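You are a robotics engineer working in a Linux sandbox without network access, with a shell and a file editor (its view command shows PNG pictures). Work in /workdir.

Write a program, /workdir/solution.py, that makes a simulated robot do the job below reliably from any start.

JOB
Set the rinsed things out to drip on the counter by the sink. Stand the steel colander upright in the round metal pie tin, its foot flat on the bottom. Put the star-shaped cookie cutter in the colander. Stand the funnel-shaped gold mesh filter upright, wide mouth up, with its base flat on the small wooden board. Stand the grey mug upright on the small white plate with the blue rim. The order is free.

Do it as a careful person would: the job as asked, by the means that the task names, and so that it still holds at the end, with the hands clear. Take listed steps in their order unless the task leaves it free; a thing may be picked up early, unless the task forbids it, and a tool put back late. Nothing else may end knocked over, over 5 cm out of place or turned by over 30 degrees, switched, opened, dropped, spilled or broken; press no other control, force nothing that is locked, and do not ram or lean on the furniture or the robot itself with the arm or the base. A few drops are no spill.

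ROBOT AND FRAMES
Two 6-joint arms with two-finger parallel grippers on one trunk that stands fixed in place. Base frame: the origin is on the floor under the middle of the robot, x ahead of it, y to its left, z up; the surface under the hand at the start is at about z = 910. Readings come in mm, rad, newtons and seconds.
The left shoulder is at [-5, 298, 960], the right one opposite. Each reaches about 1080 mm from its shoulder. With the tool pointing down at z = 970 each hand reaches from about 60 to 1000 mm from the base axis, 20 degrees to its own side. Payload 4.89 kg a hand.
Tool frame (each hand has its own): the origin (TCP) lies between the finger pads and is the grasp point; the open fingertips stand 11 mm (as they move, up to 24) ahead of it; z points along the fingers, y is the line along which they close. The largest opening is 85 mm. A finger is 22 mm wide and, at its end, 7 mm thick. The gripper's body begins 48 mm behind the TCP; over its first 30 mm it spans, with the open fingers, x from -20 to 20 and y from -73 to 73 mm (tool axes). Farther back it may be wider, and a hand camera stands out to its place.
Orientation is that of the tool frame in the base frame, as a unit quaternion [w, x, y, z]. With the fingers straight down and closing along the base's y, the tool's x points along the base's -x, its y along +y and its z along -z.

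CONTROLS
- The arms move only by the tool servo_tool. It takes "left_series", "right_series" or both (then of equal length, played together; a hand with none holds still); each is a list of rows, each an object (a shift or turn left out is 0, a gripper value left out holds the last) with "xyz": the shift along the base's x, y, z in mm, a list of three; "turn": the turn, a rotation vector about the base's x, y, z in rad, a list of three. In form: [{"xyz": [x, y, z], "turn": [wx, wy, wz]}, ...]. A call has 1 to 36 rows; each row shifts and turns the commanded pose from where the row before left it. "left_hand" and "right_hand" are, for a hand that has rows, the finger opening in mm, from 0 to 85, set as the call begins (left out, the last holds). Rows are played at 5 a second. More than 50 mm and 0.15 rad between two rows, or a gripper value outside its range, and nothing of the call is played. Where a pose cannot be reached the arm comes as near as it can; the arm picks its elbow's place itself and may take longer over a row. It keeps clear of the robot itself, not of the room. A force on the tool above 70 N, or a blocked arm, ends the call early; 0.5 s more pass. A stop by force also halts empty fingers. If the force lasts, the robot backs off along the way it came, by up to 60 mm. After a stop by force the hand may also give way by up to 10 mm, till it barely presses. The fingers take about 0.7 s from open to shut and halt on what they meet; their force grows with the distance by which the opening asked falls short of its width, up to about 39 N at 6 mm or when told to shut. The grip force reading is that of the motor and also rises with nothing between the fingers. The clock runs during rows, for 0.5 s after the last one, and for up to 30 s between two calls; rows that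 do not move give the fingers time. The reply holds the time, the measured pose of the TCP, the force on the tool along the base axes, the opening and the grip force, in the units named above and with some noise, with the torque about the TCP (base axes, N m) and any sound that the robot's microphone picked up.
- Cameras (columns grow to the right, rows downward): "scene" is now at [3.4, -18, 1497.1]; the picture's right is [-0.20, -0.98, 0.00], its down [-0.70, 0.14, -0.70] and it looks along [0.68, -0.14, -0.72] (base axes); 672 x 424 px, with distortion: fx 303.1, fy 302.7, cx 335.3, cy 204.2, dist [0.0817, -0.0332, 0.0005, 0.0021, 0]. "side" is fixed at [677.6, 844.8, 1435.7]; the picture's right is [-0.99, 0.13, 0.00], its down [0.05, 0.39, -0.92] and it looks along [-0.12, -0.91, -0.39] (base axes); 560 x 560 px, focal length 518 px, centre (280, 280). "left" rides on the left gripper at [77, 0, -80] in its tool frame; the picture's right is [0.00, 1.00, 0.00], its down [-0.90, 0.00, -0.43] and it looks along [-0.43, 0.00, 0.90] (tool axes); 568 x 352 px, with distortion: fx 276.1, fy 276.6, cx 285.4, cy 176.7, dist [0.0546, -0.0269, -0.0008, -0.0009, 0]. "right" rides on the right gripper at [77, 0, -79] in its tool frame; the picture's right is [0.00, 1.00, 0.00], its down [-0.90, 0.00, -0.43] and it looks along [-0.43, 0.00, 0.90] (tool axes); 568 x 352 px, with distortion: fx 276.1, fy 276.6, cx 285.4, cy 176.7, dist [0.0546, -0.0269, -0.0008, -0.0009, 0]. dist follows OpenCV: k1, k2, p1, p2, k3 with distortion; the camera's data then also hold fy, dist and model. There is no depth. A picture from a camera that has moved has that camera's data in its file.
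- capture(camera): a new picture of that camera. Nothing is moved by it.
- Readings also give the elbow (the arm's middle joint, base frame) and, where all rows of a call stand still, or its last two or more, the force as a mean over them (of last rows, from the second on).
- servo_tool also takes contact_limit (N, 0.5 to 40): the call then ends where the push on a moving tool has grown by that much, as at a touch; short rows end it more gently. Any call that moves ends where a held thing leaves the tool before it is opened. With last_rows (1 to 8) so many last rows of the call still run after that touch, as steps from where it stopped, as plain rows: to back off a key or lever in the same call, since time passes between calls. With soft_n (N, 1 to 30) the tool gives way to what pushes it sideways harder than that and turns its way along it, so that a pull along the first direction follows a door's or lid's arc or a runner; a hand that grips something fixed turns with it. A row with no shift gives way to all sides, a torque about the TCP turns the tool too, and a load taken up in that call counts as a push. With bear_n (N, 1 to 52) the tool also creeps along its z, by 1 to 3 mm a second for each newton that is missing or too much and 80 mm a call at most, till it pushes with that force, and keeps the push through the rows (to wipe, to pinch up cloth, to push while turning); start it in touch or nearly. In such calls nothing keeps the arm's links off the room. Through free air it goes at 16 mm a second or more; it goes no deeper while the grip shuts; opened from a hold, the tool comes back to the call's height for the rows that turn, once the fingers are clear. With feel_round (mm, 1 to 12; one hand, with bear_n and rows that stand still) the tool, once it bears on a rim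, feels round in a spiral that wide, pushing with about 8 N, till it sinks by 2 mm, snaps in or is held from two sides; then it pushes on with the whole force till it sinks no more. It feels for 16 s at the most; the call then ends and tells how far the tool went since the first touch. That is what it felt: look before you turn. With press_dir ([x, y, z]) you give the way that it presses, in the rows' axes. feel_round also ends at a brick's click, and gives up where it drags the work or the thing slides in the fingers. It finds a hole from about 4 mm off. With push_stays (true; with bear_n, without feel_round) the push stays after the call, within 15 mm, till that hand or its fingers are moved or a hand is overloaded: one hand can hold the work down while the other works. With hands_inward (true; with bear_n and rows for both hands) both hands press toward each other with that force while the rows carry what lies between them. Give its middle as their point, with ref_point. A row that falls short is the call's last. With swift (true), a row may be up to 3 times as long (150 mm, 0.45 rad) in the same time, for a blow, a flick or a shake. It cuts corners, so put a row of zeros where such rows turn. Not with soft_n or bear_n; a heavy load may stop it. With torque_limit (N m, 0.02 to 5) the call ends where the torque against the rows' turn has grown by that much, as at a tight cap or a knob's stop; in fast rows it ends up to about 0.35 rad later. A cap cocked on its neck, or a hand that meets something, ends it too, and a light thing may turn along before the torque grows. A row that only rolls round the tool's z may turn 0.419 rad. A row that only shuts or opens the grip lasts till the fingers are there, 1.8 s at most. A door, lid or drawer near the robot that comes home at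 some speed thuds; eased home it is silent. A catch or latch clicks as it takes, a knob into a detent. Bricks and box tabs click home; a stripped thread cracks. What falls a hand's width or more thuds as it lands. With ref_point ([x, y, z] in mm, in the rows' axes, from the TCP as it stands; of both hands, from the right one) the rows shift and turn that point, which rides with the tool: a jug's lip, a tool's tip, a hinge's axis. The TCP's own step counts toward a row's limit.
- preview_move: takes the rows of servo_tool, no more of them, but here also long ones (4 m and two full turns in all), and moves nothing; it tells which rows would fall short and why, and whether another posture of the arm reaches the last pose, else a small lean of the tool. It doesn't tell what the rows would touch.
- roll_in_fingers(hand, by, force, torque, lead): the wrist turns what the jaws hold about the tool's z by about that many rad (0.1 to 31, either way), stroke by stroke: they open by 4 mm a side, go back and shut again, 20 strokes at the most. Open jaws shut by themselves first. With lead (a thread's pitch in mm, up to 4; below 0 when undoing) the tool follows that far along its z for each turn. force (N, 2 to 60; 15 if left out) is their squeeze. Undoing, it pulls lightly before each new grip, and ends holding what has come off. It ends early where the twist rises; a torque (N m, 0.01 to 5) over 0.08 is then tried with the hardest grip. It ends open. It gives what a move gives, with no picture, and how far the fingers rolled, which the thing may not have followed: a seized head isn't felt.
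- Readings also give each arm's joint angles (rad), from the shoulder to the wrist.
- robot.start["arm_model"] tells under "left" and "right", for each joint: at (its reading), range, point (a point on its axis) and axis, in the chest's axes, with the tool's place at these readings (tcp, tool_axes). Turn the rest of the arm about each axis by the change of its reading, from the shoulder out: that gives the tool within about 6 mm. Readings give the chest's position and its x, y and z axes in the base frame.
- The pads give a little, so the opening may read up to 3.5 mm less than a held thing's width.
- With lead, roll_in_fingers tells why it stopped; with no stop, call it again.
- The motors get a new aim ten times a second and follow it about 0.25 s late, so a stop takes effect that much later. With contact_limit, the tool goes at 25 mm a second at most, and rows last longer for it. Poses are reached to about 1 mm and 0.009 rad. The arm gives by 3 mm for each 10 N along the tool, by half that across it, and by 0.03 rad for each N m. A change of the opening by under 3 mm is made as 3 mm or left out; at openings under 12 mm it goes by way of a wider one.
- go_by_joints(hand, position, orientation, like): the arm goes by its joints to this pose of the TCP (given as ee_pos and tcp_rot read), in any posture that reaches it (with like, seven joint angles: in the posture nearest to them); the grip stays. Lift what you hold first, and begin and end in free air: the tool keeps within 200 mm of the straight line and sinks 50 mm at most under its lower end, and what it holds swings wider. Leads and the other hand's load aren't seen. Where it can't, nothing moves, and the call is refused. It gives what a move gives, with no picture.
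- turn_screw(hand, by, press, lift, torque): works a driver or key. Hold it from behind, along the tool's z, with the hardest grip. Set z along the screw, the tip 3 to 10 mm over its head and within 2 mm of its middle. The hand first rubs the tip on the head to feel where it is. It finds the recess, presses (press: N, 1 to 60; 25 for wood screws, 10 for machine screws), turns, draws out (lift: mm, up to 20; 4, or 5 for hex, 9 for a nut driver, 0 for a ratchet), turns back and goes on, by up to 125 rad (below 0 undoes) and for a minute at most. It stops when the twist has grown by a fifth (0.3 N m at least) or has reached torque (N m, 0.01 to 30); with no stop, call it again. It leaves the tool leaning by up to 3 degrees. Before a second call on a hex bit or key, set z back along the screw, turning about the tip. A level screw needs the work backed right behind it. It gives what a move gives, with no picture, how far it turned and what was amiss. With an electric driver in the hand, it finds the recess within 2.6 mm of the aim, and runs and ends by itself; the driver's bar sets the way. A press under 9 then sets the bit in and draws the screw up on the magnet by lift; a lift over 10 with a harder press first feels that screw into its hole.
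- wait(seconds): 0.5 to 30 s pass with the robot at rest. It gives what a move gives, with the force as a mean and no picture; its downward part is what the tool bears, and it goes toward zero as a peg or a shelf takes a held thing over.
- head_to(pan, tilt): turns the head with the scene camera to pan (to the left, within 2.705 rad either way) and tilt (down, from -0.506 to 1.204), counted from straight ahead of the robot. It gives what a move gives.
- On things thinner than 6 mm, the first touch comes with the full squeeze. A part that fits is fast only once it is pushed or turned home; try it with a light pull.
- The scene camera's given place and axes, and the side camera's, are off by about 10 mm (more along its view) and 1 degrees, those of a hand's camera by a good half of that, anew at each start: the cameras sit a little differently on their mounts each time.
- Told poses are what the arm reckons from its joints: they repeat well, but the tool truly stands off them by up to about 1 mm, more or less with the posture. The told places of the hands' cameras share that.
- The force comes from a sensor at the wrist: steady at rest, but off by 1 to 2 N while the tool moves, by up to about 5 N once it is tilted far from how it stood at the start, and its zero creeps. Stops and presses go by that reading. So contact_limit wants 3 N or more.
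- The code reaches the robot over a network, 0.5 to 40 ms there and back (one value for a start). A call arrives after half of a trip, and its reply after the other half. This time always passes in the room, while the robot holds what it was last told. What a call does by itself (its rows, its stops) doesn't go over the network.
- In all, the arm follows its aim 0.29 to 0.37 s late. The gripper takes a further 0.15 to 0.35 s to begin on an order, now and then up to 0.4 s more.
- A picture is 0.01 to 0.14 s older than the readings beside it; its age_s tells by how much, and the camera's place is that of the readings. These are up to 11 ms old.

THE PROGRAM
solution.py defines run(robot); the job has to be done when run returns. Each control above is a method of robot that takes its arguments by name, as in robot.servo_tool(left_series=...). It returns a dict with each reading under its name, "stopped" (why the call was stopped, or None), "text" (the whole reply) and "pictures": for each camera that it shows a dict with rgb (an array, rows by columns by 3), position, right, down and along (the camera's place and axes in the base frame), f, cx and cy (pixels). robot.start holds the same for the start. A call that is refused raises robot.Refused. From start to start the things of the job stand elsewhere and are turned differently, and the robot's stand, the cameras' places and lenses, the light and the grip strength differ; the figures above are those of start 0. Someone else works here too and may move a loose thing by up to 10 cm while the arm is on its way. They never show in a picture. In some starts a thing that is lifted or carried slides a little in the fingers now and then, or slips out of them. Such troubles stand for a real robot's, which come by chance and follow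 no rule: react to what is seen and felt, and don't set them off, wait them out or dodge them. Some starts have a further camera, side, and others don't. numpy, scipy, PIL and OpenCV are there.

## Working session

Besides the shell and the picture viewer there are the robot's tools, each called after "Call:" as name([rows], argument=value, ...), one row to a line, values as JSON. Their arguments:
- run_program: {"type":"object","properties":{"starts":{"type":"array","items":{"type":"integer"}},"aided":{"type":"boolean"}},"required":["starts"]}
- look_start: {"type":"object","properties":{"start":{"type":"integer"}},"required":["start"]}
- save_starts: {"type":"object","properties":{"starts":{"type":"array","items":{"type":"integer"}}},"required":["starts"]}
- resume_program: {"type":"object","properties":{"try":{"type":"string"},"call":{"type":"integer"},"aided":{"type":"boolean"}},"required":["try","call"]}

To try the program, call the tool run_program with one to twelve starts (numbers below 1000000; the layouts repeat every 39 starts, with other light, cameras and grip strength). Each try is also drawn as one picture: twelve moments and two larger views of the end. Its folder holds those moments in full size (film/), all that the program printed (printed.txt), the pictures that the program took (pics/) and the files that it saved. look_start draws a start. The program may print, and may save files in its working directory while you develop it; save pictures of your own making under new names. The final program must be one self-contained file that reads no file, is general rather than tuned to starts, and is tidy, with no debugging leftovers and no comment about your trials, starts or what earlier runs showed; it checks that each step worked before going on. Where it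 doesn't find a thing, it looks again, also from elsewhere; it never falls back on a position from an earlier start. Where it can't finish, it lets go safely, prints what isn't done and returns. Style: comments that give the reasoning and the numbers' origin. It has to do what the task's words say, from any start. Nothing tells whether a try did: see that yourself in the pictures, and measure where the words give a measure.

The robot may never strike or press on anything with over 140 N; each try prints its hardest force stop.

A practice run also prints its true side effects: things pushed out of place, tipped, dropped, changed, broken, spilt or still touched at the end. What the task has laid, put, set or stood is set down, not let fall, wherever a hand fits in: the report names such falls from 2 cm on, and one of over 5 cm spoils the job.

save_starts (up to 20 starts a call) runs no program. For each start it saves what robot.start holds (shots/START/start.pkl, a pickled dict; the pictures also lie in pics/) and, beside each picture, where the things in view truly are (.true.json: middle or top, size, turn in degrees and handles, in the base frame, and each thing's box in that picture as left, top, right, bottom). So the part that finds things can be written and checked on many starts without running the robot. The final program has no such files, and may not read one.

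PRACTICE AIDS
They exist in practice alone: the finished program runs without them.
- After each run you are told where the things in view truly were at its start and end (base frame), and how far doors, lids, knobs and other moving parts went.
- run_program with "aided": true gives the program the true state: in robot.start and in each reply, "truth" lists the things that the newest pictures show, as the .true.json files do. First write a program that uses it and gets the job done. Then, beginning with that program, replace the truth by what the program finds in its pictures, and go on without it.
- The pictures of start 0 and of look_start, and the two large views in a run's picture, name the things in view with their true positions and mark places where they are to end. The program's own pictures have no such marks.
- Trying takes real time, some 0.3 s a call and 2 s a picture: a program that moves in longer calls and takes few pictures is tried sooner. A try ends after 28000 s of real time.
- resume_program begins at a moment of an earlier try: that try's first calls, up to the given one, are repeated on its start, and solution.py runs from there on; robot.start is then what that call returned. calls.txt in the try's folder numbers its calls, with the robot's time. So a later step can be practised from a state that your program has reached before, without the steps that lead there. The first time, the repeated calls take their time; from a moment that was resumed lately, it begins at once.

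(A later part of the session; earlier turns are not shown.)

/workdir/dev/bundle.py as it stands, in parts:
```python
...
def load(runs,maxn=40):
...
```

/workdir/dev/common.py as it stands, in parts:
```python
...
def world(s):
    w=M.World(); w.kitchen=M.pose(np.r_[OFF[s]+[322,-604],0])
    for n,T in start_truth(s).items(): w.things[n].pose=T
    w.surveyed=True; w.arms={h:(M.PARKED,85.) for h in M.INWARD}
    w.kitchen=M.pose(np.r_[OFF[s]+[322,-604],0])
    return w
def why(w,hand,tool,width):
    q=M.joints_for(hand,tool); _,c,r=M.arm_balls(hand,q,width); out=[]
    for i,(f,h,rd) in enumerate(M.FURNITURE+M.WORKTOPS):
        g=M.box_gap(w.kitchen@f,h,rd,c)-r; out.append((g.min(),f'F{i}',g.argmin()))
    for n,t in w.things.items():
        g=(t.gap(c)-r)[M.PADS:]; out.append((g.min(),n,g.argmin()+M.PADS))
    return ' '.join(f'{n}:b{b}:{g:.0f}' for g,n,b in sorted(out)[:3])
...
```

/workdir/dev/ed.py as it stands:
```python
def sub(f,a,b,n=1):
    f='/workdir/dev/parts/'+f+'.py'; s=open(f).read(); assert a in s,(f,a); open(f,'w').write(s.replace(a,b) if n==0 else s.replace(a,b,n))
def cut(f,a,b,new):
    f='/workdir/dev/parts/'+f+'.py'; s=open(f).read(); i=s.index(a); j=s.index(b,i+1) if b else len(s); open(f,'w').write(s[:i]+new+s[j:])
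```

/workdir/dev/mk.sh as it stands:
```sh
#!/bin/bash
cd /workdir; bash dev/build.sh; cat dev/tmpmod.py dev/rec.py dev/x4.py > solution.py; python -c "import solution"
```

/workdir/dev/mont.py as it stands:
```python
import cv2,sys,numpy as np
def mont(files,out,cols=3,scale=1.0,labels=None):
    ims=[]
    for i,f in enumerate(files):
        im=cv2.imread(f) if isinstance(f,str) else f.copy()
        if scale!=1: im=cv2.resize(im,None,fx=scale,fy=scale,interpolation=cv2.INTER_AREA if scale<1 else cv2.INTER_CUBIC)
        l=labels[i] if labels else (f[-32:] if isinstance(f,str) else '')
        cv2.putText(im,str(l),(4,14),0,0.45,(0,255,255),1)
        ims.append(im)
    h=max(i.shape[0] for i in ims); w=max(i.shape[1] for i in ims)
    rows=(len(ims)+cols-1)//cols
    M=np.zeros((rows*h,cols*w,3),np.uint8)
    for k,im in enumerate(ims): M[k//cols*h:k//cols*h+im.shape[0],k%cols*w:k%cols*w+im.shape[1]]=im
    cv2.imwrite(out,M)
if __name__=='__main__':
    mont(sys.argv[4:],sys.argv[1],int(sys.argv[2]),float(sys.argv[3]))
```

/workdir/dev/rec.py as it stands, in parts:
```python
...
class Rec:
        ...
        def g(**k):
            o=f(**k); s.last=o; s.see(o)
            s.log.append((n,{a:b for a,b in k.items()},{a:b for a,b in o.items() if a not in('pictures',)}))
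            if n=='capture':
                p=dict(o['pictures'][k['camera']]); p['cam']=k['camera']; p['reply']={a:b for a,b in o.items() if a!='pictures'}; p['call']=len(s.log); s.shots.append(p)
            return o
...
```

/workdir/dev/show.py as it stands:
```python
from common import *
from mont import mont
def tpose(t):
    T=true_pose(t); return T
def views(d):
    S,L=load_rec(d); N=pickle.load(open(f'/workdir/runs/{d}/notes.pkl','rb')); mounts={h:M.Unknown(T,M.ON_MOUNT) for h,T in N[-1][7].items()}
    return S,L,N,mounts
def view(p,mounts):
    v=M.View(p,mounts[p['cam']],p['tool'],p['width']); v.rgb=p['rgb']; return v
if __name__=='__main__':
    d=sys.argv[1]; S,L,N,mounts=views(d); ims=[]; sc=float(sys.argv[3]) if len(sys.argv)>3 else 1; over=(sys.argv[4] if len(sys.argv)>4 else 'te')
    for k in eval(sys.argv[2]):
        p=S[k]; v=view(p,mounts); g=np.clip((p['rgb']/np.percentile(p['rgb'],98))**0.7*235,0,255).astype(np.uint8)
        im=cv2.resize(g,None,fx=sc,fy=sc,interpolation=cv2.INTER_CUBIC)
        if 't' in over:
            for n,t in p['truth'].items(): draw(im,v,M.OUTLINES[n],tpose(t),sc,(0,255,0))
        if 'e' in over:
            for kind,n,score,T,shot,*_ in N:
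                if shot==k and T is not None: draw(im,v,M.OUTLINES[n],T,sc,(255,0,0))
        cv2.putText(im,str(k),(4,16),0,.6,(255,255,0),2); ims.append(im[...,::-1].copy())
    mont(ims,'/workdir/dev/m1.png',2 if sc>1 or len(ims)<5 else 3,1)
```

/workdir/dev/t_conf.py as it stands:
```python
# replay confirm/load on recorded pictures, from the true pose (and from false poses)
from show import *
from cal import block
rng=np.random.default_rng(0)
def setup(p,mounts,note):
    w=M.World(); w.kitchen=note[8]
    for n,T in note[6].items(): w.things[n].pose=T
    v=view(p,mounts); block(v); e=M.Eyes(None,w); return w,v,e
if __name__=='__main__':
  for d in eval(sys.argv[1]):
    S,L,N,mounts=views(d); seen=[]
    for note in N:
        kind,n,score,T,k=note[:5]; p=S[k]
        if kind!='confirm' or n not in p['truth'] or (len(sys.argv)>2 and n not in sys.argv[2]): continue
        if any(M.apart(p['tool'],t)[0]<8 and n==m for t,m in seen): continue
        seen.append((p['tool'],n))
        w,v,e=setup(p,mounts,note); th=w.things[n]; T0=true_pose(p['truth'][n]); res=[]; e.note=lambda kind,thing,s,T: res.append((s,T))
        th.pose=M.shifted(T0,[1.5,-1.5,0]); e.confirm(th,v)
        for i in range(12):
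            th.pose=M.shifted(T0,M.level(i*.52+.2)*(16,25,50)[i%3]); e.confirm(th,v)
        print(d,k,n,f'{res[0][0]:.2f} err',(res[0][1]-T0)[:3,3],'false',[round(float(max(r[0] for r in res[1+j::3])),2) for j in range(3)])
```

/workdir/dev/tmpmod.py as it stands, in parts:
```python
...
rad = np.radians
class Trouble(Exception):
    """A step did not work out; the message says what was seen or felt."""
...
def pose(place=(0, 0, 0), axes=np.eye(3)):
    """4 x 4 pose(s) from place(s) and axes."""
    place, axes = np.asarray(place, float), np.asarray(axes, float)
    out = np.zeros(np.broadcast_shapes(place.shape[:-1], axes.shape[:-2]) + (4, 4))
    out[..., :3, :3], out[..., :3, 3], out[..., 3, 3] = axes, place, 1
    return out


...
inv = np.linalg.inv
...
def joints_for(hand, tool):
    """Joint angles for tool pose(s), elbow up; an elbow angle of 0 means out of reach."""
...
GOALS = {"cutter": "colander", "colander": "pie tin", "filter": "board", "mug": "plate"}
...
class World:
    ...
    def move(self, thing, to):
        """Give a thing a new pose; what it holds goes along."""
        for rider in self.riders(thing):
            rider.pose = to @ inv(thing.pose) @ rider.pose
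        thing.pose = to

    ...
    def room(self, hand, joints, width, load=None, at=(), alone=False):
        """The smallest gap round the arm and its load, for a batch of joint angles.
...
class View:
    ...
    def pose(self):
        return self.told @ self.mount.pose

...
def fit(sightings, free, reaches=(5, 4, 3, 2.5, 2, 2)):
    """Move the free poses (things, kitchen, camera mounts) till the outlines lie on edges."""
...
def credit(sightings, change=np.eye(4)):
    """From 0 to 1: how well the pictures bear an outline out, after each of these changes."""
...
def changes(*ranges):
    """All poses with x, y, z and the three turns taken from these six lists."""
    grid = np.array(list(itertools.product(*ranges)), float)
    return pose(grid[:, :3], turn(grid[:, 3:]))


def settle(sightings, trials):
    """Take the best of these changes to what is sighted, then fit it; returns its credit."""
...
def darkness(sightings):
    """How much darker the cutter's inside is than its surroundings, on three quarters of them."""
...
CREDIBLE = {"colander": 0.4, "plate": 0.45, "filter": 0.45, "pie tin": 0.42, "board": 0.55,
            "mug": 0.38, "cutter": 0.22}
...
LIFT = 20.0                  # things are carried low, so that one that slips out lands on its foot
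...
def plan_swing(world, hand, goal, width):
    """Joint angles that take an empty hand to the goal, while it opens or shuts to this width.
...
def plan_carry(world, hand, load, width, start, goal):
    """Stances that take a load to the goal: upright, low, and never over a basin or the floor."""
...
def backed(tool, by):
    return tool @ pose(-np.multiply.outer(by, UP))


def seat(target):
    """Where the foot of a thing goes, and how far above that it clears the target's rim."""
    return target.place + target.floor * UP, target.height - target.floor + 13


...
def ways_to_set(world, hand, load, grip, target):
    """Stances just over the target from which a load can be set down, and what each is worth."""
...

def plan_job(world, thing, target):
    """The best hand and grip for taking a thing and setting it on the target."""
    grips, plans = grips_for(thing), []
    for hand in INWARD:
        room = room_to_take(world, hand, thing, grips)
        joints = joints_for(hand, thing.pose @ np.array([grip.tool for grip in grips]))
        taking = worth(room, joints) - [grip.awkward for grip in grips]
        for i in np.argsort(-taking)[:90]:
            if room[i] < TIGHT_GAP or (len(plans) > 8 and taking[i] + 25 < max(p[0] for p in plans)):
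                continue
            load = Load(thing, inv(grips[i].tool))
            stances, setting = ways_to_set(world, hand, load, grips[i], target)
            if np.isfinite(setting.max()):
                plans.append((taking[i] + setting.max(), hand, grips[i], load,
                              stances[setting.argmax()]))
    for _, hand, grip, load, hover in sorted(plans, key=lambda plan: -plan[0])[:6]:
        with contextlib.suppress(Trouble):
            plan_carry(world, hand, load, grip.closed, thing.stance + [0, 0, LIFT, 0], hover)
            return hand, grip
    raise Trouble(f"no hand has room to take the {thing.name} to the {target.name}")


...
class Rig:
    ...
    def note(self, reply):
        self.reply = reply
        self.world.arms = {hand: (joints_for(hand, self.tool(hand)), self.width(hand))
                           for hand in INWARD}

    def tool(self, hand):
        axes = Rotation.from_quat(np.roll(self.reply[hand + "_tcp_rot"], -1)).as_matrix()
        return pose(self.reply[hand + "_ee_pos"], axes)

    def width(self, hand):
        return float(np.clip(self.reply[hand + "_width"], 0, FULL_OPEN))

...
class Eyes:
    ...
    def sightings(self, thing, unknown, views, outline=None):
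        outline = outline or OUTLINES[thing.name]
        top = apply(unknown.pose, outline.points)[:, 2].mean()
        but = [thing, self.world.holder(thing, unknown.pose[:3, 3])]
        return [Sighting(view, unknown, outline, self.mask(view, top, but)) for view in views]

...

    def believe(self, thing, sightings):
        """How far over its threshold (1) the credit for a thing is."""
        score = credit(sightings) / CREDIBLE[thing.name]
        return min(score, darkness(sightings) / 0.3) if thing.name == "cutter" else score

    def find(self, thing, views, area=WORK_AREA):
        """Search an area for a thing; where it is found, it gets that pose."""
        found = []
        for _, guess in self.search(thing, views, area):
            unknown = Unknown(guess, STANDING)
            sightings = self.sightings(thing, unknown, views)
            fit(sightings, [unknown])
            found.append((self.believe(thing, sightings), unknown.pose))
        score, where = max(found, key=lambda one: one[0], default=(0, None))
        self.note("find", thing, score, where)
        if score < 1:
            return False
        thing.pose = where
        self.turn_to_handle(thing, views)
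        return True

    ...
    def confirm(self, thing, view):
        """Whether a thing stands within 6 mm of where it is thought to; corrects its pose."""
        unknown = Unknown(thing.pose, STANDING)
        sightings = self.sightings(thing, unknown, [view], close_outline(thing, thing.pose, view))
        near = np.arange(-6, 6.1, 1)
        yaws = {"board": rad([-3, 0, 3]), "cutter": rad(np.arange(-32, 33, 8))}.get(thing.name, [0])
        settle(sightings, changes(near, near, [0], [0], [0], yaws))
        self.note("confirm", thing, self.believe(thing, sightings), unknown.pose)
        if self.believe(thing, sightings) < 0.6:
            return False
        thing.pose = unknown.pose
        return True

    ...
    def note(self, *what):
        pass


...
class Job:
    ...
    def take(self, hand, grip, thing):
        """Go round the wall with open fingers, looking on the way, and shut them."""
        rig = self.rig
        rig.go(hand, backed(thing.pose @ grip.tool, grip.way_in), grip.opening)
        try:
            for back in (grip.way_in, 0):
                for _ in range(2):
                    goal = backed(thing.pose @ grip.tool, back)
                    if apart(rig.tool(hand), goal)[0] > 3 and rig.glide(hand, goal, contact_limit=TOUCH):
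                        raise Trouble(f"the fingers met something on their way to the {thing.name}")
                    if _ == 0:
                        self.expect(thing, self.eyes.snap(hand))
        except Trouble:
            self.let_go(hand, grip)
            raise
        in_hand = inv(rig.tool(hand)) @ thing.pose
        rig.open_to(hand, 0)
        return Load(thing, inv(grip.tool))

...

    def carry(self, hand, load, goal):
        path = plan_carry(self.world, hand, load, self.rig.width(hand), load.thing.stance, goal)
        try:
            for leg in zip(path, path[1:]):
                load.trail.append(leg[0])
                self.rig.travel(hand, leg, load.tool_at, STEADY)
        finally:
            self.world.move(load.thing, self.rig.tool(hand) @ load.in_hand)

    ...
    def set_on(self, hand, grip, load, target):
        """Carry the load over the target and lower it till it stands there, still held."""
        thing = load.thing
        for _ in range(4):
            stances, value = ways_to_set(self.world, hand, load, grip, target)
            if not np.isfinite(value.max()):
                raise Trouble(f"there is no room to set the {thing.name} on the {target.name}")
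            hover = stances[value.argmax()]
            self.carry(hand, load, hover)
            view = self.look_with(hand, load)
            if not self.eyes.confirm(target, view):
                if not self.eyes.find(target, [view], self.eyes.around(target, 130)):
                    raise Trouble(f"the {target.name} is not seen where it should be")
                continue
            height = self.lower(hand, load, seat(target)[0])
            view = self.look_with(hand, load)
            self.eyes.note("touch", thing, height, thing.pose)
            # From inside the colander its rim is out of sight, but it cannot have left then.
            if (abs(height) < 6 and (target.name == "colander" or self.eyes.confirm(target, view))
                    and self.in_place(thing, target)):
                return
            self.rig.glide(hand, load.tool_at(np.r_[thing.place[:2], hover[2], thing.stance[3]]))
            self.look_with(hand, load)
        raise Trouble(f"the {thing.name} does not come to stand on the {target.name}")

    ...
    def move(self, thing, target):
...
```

```bash
cd /workdir; sed -i 's/{o if o else .. }//' dev/x4.py; sed -n '26,200p' runs/009_start0/trace.txt | sed -E "s/\{'(left|right)_hand': [0-9.]+\}//; s/\{'contact_limit': ([0-9.]+)\}/c\1/; s/stopped in row ([0-9]+).*changed.*/TOUCH r\1/" | grep -v -E "w85" | cut -c1-130
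```

```text
#23 p9 confirm cutter 2.31 at [780.8, -505.6, 909.5] yaw -2 lean 0.0 err [0.8, -1.6, -0.5] true yaw 143 tilt 0
#24 t59.3 r n1  -> [772.9, -501.1, 936.6] F[1.2, 0.5, 0.1] w52.6  
#26 t61.0 r n5  -> [772.7, -501.2, 956.0] F[0.9, 0.2, -0.6] w52.6  
#28 t65.5 r n17  -> [604.7, -255.3, 970.0] F[1.3, -0.4, 0.0] w52.6  
#29 t68.0 r n10  -> [548.9, -172.4, 1074.2] F[0.7, -0.3, -0.3] w52.6  
#30 t71.0 r n12  -> [437.0, -9.2, 1074.8] F[1.0, -0.5, 0.4] w52.6  
#31 p12 confirm colander 1.48 at [443.3, -13.5, 909.9] yaw 50 lean 0.0 err [-1.7, -0.5, 0.4] true yaw 51 tilt 0
#32 t72.3 r n3 c4.0 -> [434.9, -9.1, 1075.1] F[0.8, 0.2, -0.1] w52.6  
#33 t77.5 r n16 c4.0 -> [435.3, -8.9, 964.6] F[1.3, -0.4, 1.8] w52.6  
#34 t79.5 r n14 c4.0 -> [435.2, -9.1, 959.7] F[2.1, -0.4, 1.3] w52.6 TOUCH r7
#35 p13 touch cutter 0.74 at [442.9, -13.1, 933.1] yaw -1 lean 0.5 err [0.9, -2.2, 0.1] true yaw 145 tilt 0
#36 t80.9 r n1  -> [435.2, -9.1, 960.1] F[1.6, -0.8, 1.6] w76.0  
#37 t83.8 r n9 c8.0 -> [421.3, 11.8, 1003.0] F[0.7, -0.3, 0.0] w76.0  
#38 p14 confirm cutter 0.00 at [440.2, -12.2, 932.3] yaw 1 lean 0.0 err [0.2, -2.2, 0.3] true yaw 145 tilt 0
#40 p15 find colander 1.69 at [440.0, -11.3, 909.9] yaw -0 lean 0.0 err [-2.0, -1.3, 0.4] true yaw 52 tilt 0
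#40 p15 handle colander 0.23 at [440.0, -11.3, 909.9] yaw 52 lean 0.0 err [-2.0, -1.3, 0.4] true yaw 52 tilt 0
#40 p15 handle colander 0.23 at [440.0, -11.3, 909.9] yaw 52 lean 0.0 err [-2.0, -1.3, 0.4] true yaw 52 tilt 0
#41 t91.5 r n15  -> [347.7, 79.2, 1076.1] F[0.9, -0.1, 0.2] w43.9  
#42 p16 confirm colander 1.46 at [440.5, -10.2, 910.0] yaw 52 lean 0.0 err [-1.5, -0.2, 0.5] true yaw 52 tilt 0
#43 t94.3 r n9 c4.0 -> [359.6, 66.2, 1030.4] F[0.6, 0.0, 0.3] w43.9  
#44 p17 confirm colander 1.16 at [440.2, -9.9, 909.9] yaw 52 lean 0.0 err [-1.8, 0.1, 0.4] true yaw 52 tilt 0
#45 t95.8 r n1  -> [359.8, 66.6, 1030.8] F[2.1, 0.9, 1.8] w6.5  
#46 p18 load colander 0.98 at [439.3, -12.6, 912.2] yaw 51 lean 0.7 err [-0.4, 2.1, 0.7] true yaw 47 tilt 2
#47 t97.4 r n5  -> [360.3, 67.1, 1050.8] F[0.8, 0.2, -4.0] w6.5  
#48 p19 load colander 1.16 at [437.6, -14.3, 930.2] yaw 50 lean 1.3 err [-1.4, 0.7, -0.3] true yaw 47 tilt 1
#49 t100.7 r n12  -> [388.4, -109.2, 1075.9] F[0.5, -0.3, -4.0] w6.5  
#50 t103.5 r n11  -> [413.9, -286.6, 1077.1] F[0.4, 0.3, -3.5] w6.5  
#51 p20 load colander 1.24 at [487.3, -369.9, 957.2] yaw 50 lean 0.4 err [-2.4, 0.8, -0.3] true yaw 47 tilt 0
#51 p20 confirm pie tin 1.44 at [489.4, -370.9, 909.5] yaw 4 lean 0.0 err [-0.6, -0.9, -0.5] true yaw -90 tilt 0
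#52 t104.8 r n3 c4.0 -> [415.9, -286.9, 1077.0] F[0.1, 0.4, -3.9] w6.5  
#53 t107.1 r n7 c4.0 -> [414.7, -287.4, 1037.3] F[0.5, -0.2, -3.5] w6.5  
#54 t109.0 r n13 c4.0 -> [415.1, -287.3, 1033.3] F[0.9, -0.6, -2.5] w6.5 TOUCH r7
#55 p21 load colander 1.30 at [489.0, -371.3, 914.5] yaw 50 lean 0.1 err [-3.1, 0.7, 0.0] true yaw 47 tilt 0
#55 p21 touch colander 0.49 at [489.0, -371.3, 914.5] yaw 50 lean 0.1 err [-3.1, 0.7, 0.0] true yaw 47 tilt 0
#55 p21 confirm pie tin 1.45 at [490.3, -370.3, 909.5] yaw 4 lean 0.0 err [0.3, -0.3, -0.5] true yaw -90 tilt 0
#56 t110.4 r n1  -> [415.1, -287.2, 1033.4] F[0.5, -0.2, 0.1] w43.9  
#57 t113.2 r n9 c8.0 -> [403.5, -274.2, 1079.6] F[0.8, -0.2, -0.2] w43.9  
#58 p22 confirm colander 1.46 at [490.2, -370.9, 913.9] yaw 48 lean 0.0 err [-1.8, 1.1, 0.4] true yaw 47 tilt 0
#59 t116.9 r n11  -> [608.4, -169.6, 1079.4] F[0.9, 0.0, 0.4] w29.9  
#60 t118.3 r n4  -> [644.8, -181.0, 1019.6] F[0.7, 0.1, 0.4] w29.9  
#61 p23 confirm filter 1.50 at [718.3, -169.3, 909.8] yaw 1 lean 0.0 err [-1.7, -0.3, -0.7] true yaw -91 tilt 0
#62 t121.2 r n9 c4.0 -> [669.5, -188.2, 976.7] F[1.1, 0.0, 0.6] w29.9  
#63 p24 confirm filter 1.35 at [718.6, -168.7, 909.8] yaw 5 lean 0.0 err [-1.4, 0.3, -0.7] true yaw -91 tilt 0
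#64 t122.6 r n4 c4.0 -> [670.7, -191.6, 975.8] F[0.7, 0.3, 0.0] w29.9  
#65 t124.0 r n1  -> [670.8, -191.5, 976.2] F[0.9, 0.2, 0.3] w4.7  
#66 p25 load filter 1.34 at [716.6, -172.1, 911.4] yaw 4 lean 1.4 err [-2.5, -0.9, -0.1] true yaw -94 tilt 2
#67 t125.7 r n5  -> [671.0, -189.7, 997.2] F[0.6, 0.4, -1.1] w4.7  
#68 p26 load filter 1.43 at [716.8, -170.9, 931.5] yaw 4 lean 0.4 err [-2.3, -1.1, -0.0] true yaw -94 tilt 1
#69 t127.9 r n7  -> [686.9, -254.9, 1065.4] F[0.7, 0.6, -0.9] w4.7  
#70 t130.5 r n10  -> [723.0, -383.9, 1001.8] F[0.9, 0.5, -0.1] w4.7  
#71 p27 load filter 1.40 at [752.7, -345.6, 935.8] yaw 34 lean 0.5 err [-2.0, -1.5, 0.3] true yaw -64 tilt 0
#71 p27 confirm board 1.29 at [752.0, -343.3, 910.6] yaw 67 lean 0.0 err [-2.0, 0.7, 0.6] true yaw 67 tilt 0
#72 t131.7 r n3 c4.0 -> [722.0, -382.4, 1001.9] F[0.5, -0.3, -0.3] w4.7  
#73 t133.1 r n4 c4.0 -> [722.5, -381.3, 993.5] F[0.5, 0.4, 0.1] w4.7  
#74 t135.3 r n14 c4.0 -> [721.7, -381.2, 988.4] F[1.0, -0.2, 0.9] w4.7 TOUCH r8
#75 p28 load filter 1.38 at [752.0, -343.3, 923.6] yaw 34 lean 0.2 err [-2.1, -2.4, 1.1] true yaw -64 tilt 1
#75 p28 touch filter 0.23 at [752.0, -343.3, 923.6] yaw 34 lean 0.2 err [-2.1, -2.4, 1.1] true yaw -64 tilt 1
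#75 p28 confirm board 1.24 at [752.1, -342.5, 910.5] yaw 67 lean 0.0 err [-1.9, 1.5, 0.5] true yaw 67 tilt 0
#76 t136.5 r n1  -> [721.7, -381.2, 988.4] F[0.9, 0.1, 0.4] w29.9  
#77 t139.3 r n9 c8.0 -> [696.1, -388.9, 1031.8] F[1.1, 0.6, -0.5] w29.9  
#78 p29 confirm filter 1.42 at [752.6, -342.4, 922.4] yaw 32 lean 0.0 err [-1.4, -1.4, -0.1] true yaw -64 tilt 0
#81 t151.0 l n15  -> [780.6, 245.3, 1145.4] F[0.0, 1.1, 0.9] w34.6  
#82 t153.2 l n8  -> [846.7, 246.6, 1051.8] F[-0.6, 1.0, 1.8] w34.6  
#83 p30 confirm mug 1.56 at [863.5, 301.1, 920.3] yaw -104 lean 0.0 err [0.1, -0.0, -1.2] true yaw -103 tilt 0
#84 t155.8 l n8 c4.0 -> [875.2, 266.3, 1025.1] F[-0.6, 1.9, 1.3] w34.6  
#85 p31 confirm mug 1.36 at [863.7, 301.2, 920.4] yaw -103 lean 0.0 err [0.3, -0.0, -1.1] true yaw -103 tilt 0
#86 t157.2 l n1  -> [875.5, 266.2, 1025.1] F[0.6, 1.2, 1.1] w7.2  
#87 p32 load mug 1.51 at [863.2, 302.4, 920.8] yaw -102 lean 1.2 err [1.0, 0.2, -1.1] true yaw -102 tilt 1
#88 t158.9 l n5  -> [876.3, 268.4, 1045.8] F[-0.7, 0.8, -2.3] w7.2  
#89 p33 load mug 1.49 at [864.1, 302.7, 940.9] yaw -102 lean 0.3 err [0.9, 0.3, -0.7] true yaw -102 tilt 1
#90 t163.2 l n18  -> [805.2, -27.4, 1045.5] F[-0.1, 0.6, -2.4] w7.2  
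#91 p34 load mug 1.07 at [792.1, 8.1, 940.7] yaw -102 lean 0.5 err [1.4, 1.4, -1.0] true yaw -102 tilt 1
#91 p34 confirm plate 1.07 at [795.2, 9.3, 910.5] yaw -7 lean 0.0 err [3.2, 2.3, 1.0] true yaw -109 tilt 0
#92 t164.4 l n3 c4.0 -> [807.3, -25.6, 1046.1] F[-0.4, 0.8, -2.6] w7.2  
#93 t166.0 l n5 c4.0 -> [808.6, -25.1, 1028.6] F[0.1, 0.9, -2.1] w7.2  
#94 t168.2 l n14 c4.0 -> [808.6, -24.9, 1023.0] F[-0.1, 0.9, -2.1] w7.2 TOUCH r8
#95 p35 load mug 1.27 at [795.2, 8.3, 917.5] yaw -102 lean 0.7 err [0.3, 0.6, -0.8] true yaw -102 tilt 1
#95 p35 touch mug -0.23 at [795.2, 8.3, 917.5] yaw -102 lean 0.7 err [0.3, 0.6, -0.8] true yaw -102 tilt 1
#95 p35 confirm plate 1.11 at [793.8, 8.1, 910.8] yaw -6 lean 0.0 err [1.8, 1.1, 1.3] true yaw -109 tilt 0
#96 t169.6 l n1  -> [808.7, -25.0, 1023.1] F[-0.5, 1.2, 0.8] w34.6  
#97 t172.1 l n8 c8.0 -> [781.7, -42.8, 1049.8] F[0.0, 0.9, 0.4] w34.6  
#98 p36 confirm mug 0.82 at [787.9, 3.9, 917.9] yaw -101 lean 0.0 err [-7.8, -4.4, 0.4] true yaw -99 tilt 0
#103 p37 find cutter 0.10 at [603.5, -367.4, 936.4] yaw 17 lean 0.0 err [114.5, 4.6, 0.4] true yaw 140 tilt 0
#105 p38 find cutter 0.58 at [491.3, -374.9, 936.3] yaw -4 lean 0.0 err [2.3, -2.9, 0.3] true yaw 140 tilt 0
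#108 p39 find cutter 0.58 at [491.3, -374.9, 936.3] yaw -4 lean 0.0 err [2.3, -2.9, 0.3] true yaw 140 tilt 0
#110 p40 find cutter 0.52 at [669.4, -650.3, 910.0] yaw 10 lean 0.0 err [180.4, -278.3, -26.0] true yaw 140 tilt 0
#113 p41 find cutter 0.52 at [669.4, -650.3, 910.0] yaw 10 lean 0.0 err [180.4, -278.3, -26.0] true yaw 140 tilt 0
#116 p42 find cutter 0.99 at [490.9, -373.8, 936.3] yaw 67 lean 0.0 err [1.9, -1.8, 0.3] true yaw 140 tilt 0
#118 p43 find cutter 0.99 at [490.9, -373.8, 936.3] yaw 67 lean 0.0 err [1.9, -1.8, 0.3] true yaw 140 tilt 0
#120 p44 find cutter 0.99 at [490.6, -373.5, 936.3] yaw 67 lean 0.0 err [1.6, -1.5, 0.3] true yaw 140 tilt 0
#123 p45 find cutter 1.52 at [490.7, -373.6, 936.1] yaw 67 lean 0.0 err [1.7, -1.6, 0.1] true yaw 140 tilt 0
```

View /workdir/runs/009_start0/film.png

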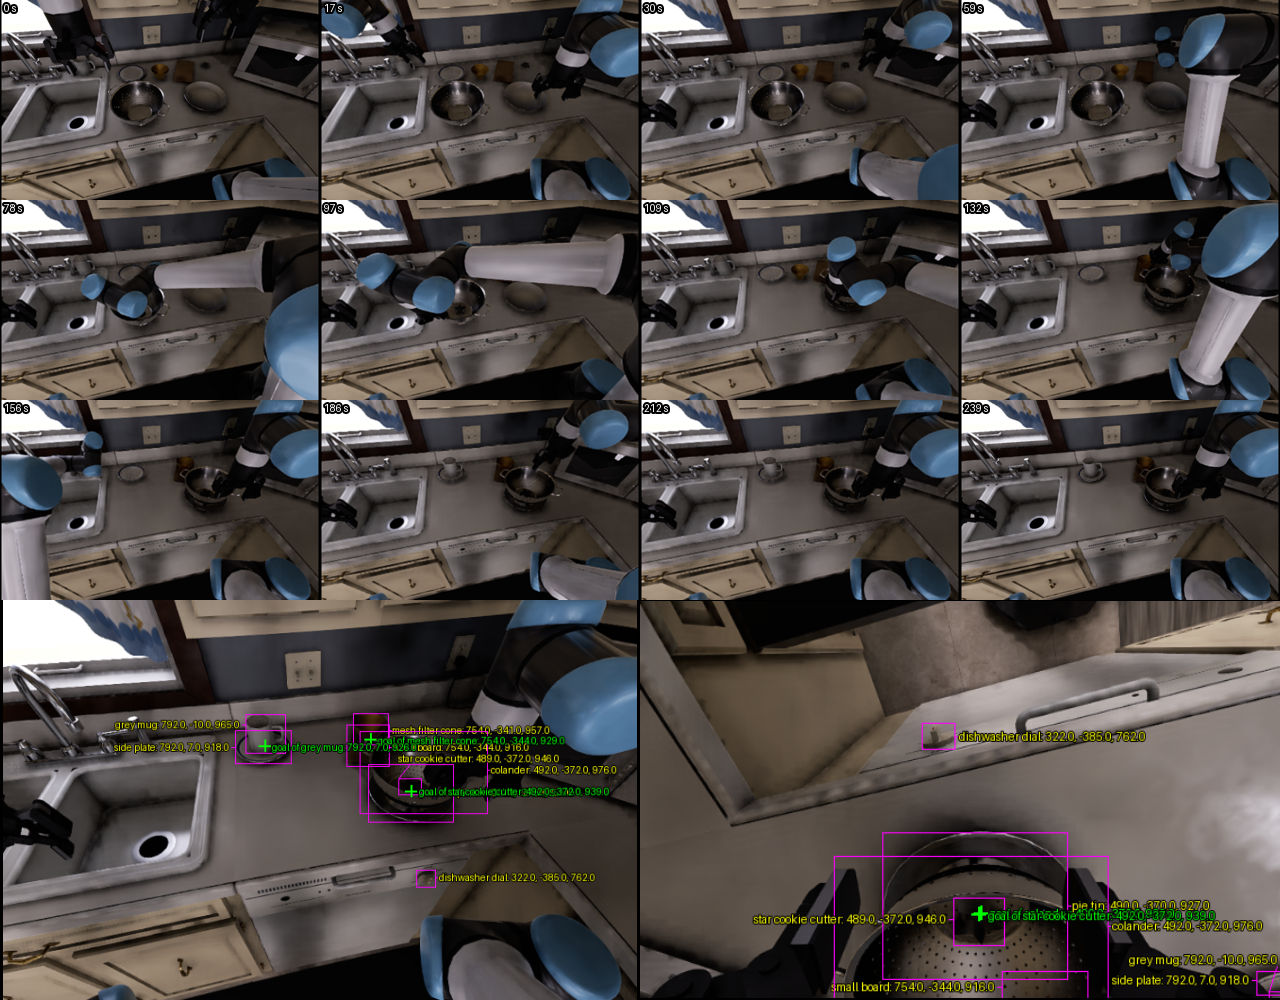

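```bash
cd /workdir && python dev/show.py 009_start0 "[14,15,20,22,27,34,36,38,45]" 1 e; cat > dev/t_dbg.py <<'EOF'
from common import *
w=world(16)
for a,b in list(M.GOALS.items())[:3]: w.move(w.things[a],M.pose(M.seat(w.things[b])[0],w.things[a].pose[:3,:3]))
th,tg=w.things['mug'],w.things['plate']; hand,g=M.plan_job(w,th,tg); T=M.backed(th.pose@g.tool,g.way_in); q=M.joints_for(hand,T)
print(hand,th.place,tg.place,np.round(q,2).tolist(),why(w,hand,T,34),w.room(hand,q[None],85),w.room(hand,q[None],34))
t=time.time(); print(np.round(M.plan_swing(w,hand,q,34),2).tolist(),time.time()-t)
EOF
python dev/t_dbg.py
```

```text
left [825.  280.7 920. ] [752.  14. 910.] [0.02, 0.35, 1.71, 2.77, 1.72, 0.17] mug:b30:38 F11:b47:39 F13:b12:45 [25.6] [16.6]
[[-0.25, -0.68, 2.07, 1.39, 1.57, 0.0], [0.04, 0.21, 1.75, 2.66, 1.73, 0.19], [0.02, 0.35, 1.71, 2.77, 1.72, 0.17]] 0.024825096130371094
```

View /workdir/dev/m1.png

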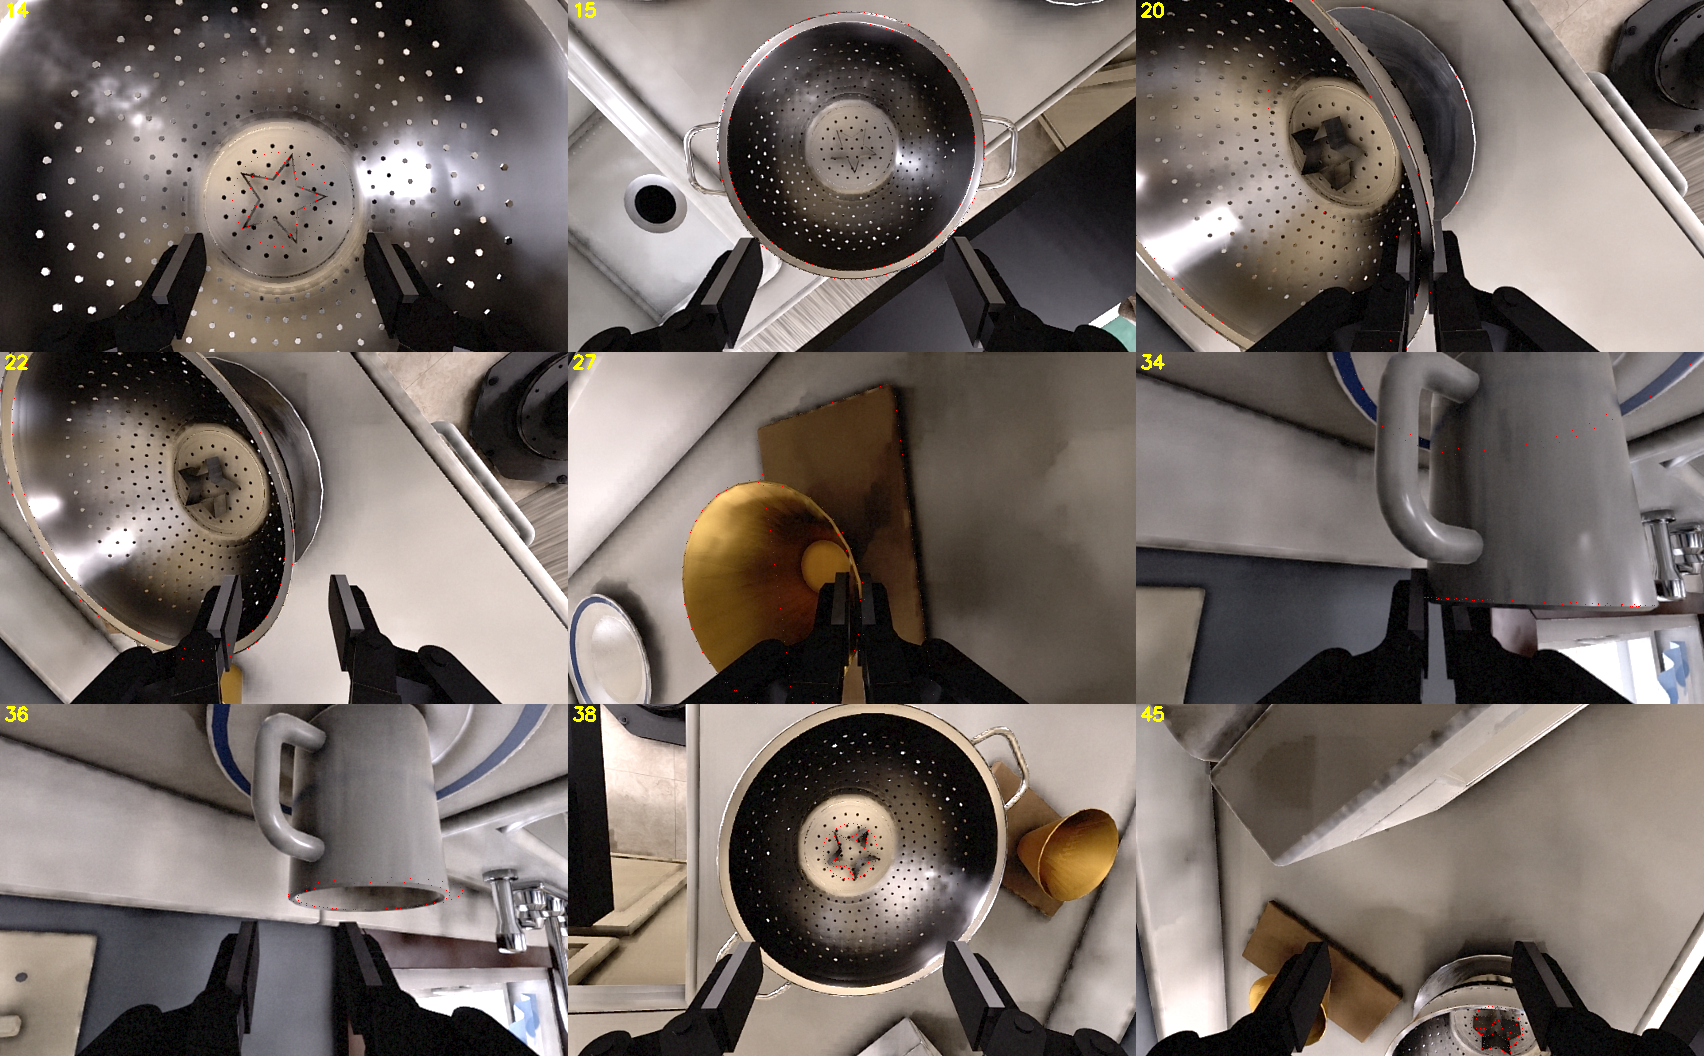

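```bash
cd /workdir/dev && python - <<'EOF'
from ed import *
cut('p7_eyes','    def believe(','    def find(','''    def believe(self, thing, sightings):
        """How far over its threshold (1) the credit for a thing is."""
        score = credit(sightings) / CREDIBLE[thing.name]
        holder = self.world.holder(thing, sightings[0].what.pose[:3, 3])
        if thing.name == "cutter" and holder is not self.world.things["colander"]:
            return min(score, darkness(sightings) / 0.3)
        return score

''')
cut('p7_eyes','        near = np.arange(-6, 6.1, 1)','        self.note("confirm"','''        if thing.name == "cutter":       # its points are too close together for a plain fit
            near = np.arange(-5, 5.1, 1)
            settle(sightings, changes(near, near, [0], [0], [0], rad(np.arange(-32, 33, 8))))
        else:
            fit(sightings, [unknown], (6, 5, 4, 3, 2.5, 2, 2))
''')
sub('p7_eyes','< 0.6:\n            return False','< 0.7:\n            return False')
cut('p5_plan','    for _, hand, grip, load, hover in sorted','    raise Trouble(f"no hand','''    for _, hand, grip, load in sorted(plans, key=lambda plan: -plan[0])[:6]:
        with contextlib.suppress(Trouble):
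            plan_delivery(world, hand, load, grip, target, thing.stance + [0, 0, LIFT, 0])
            return hand, grip
''')
sub('p5_plan','''            stances, setting = ways_to_set(world, hand, load, grips[i], target)
            if np.isfinite(setting.max()):
                plans.append((taking[i] + setting.max(), hand, grips[i], load,
                              stances[setting.argmax()]))
''','''            setting = ways_to_set(world, hand, load, grips[i], target)[1].max()
            if np.isfinite(setting):
                plans.append((taking[i] + setting, hand, grips[i], load))
''')
sub('p5_plan','def plan_job(','''def plan_delivery(world, hand, load, grip, target, start):
    """A way for a load from this stance to just over the target."""
    stances, value = ways_to_set(world, hand, load, grip, target)
    for i in np.argsort(-value)[:min(3, np.isfinite(value).sum())]:
        with contextlib.suppress(Trouble):
            return plan_carry(world, hand, load, grip.closed, start, stances[i])
    raise Trouble(f"there is no room to take the {load.thing.name} to the {target.name}")


def plan_job(''')
sub('p8_job','''    def carry(self, hand, load, goal):
        path = plan_carry(self.world, hand, load, self.rig.width(hand), load.thing.stance, goal)
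''','''    def carry(self, hand, load, path):
''')
cut('p8_job','            stances, value = ways_to_set','            view = self.look_with','''            path = plan_delivery(self.world, hand, load, grip, target, thing.stance)
            self.carry(hand, load, path)
''')
sub('p8_job','hover[2]','path[-1, 2]')
sub('p8_job','''        in_hand = inv(rig.tool(hand)) @ thing.pose
''','')
EOF
cd .. && bash dev/mk.sh && python dev/t_conf.py "['009_start0']"
```

```text
009_start0 8 cutter 2.71 err [-1.7  0.1 -0.2] false [1.47, 0.89, 0.09]
009_start0 9 cutter 2.31 err [-1.5  0.1 -0.1] false [1.27, 0.88, 0.0]
009_start0 12 colander 1.46 err [-1.6 -0.6 -0.2] false [0.73, 0.39, 0.15]
009_start0 14 cutter 1.47 err [-2.4 -0.5 -0. ] false [0.44, 0.55, 0.44]
009_start0 16 colander 1.45 err [-1.5 -0.2  0. ] false [0.5, 0.43, 0.42]
009_start0 17 colander 1.20 err [-1.6  0.2 -0.1] false [0.36, 0.28, 0.17]
009_start0 20 pie tin 1.37 err [-0.7 -0.8 -0. ] false [0.93, 0.44, 0.32]
009_start0 21 pie tin 1.45 err [ 0.2 -0.4 -0. ] false [1.06, 0.5, 0.22]
009_start0 22 colander 1.43 err [-1.7  1.1 -0.2] false [0.56, 0.42, 0.31]
009_start0 23 filter 1.47 err [-1.8 -0.4 -0.1] false [0.61, 0.68, 0.16]
009_start0 24 filter 1.36 err [-1.5  0.1 -0.1] false [0.44, 0.45, 0.19]
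009_start0 27 board 1.29 err [-1.5  0.8 -0.3] false [0.14, 0.07, 0.9]
009_start0 28 board 1.26 err [-1.4  1.5 -0.4] false [0.36, 0.11, 0.9]
009_start0 29 filter 1.45 err [-1.3 -1.3  0.2] false [0.53, 0.16, 0.16]
009_start0 30 mug 1.54 err [ 0.1 -0.1 -0.6] false [0.92, 0.68, 0.44]
009_start0 31 mug 1.35 err [ 0.3 -0.1 -0.4] false [0.55, 0.6, 0.68]
009_start0 34 plate 0.98 err [3.3 2.5 0.4] false [1.02, 0.98, 0.13]
009_start0 35 plate 1.06 err [2.6 1.5 0.5] false [1.11, 1.15, 0.1]
009_start0 36 mug 1.41 err [ 0.3  0.5 -0.7] false [0.58, 0.43, 0.36]
```

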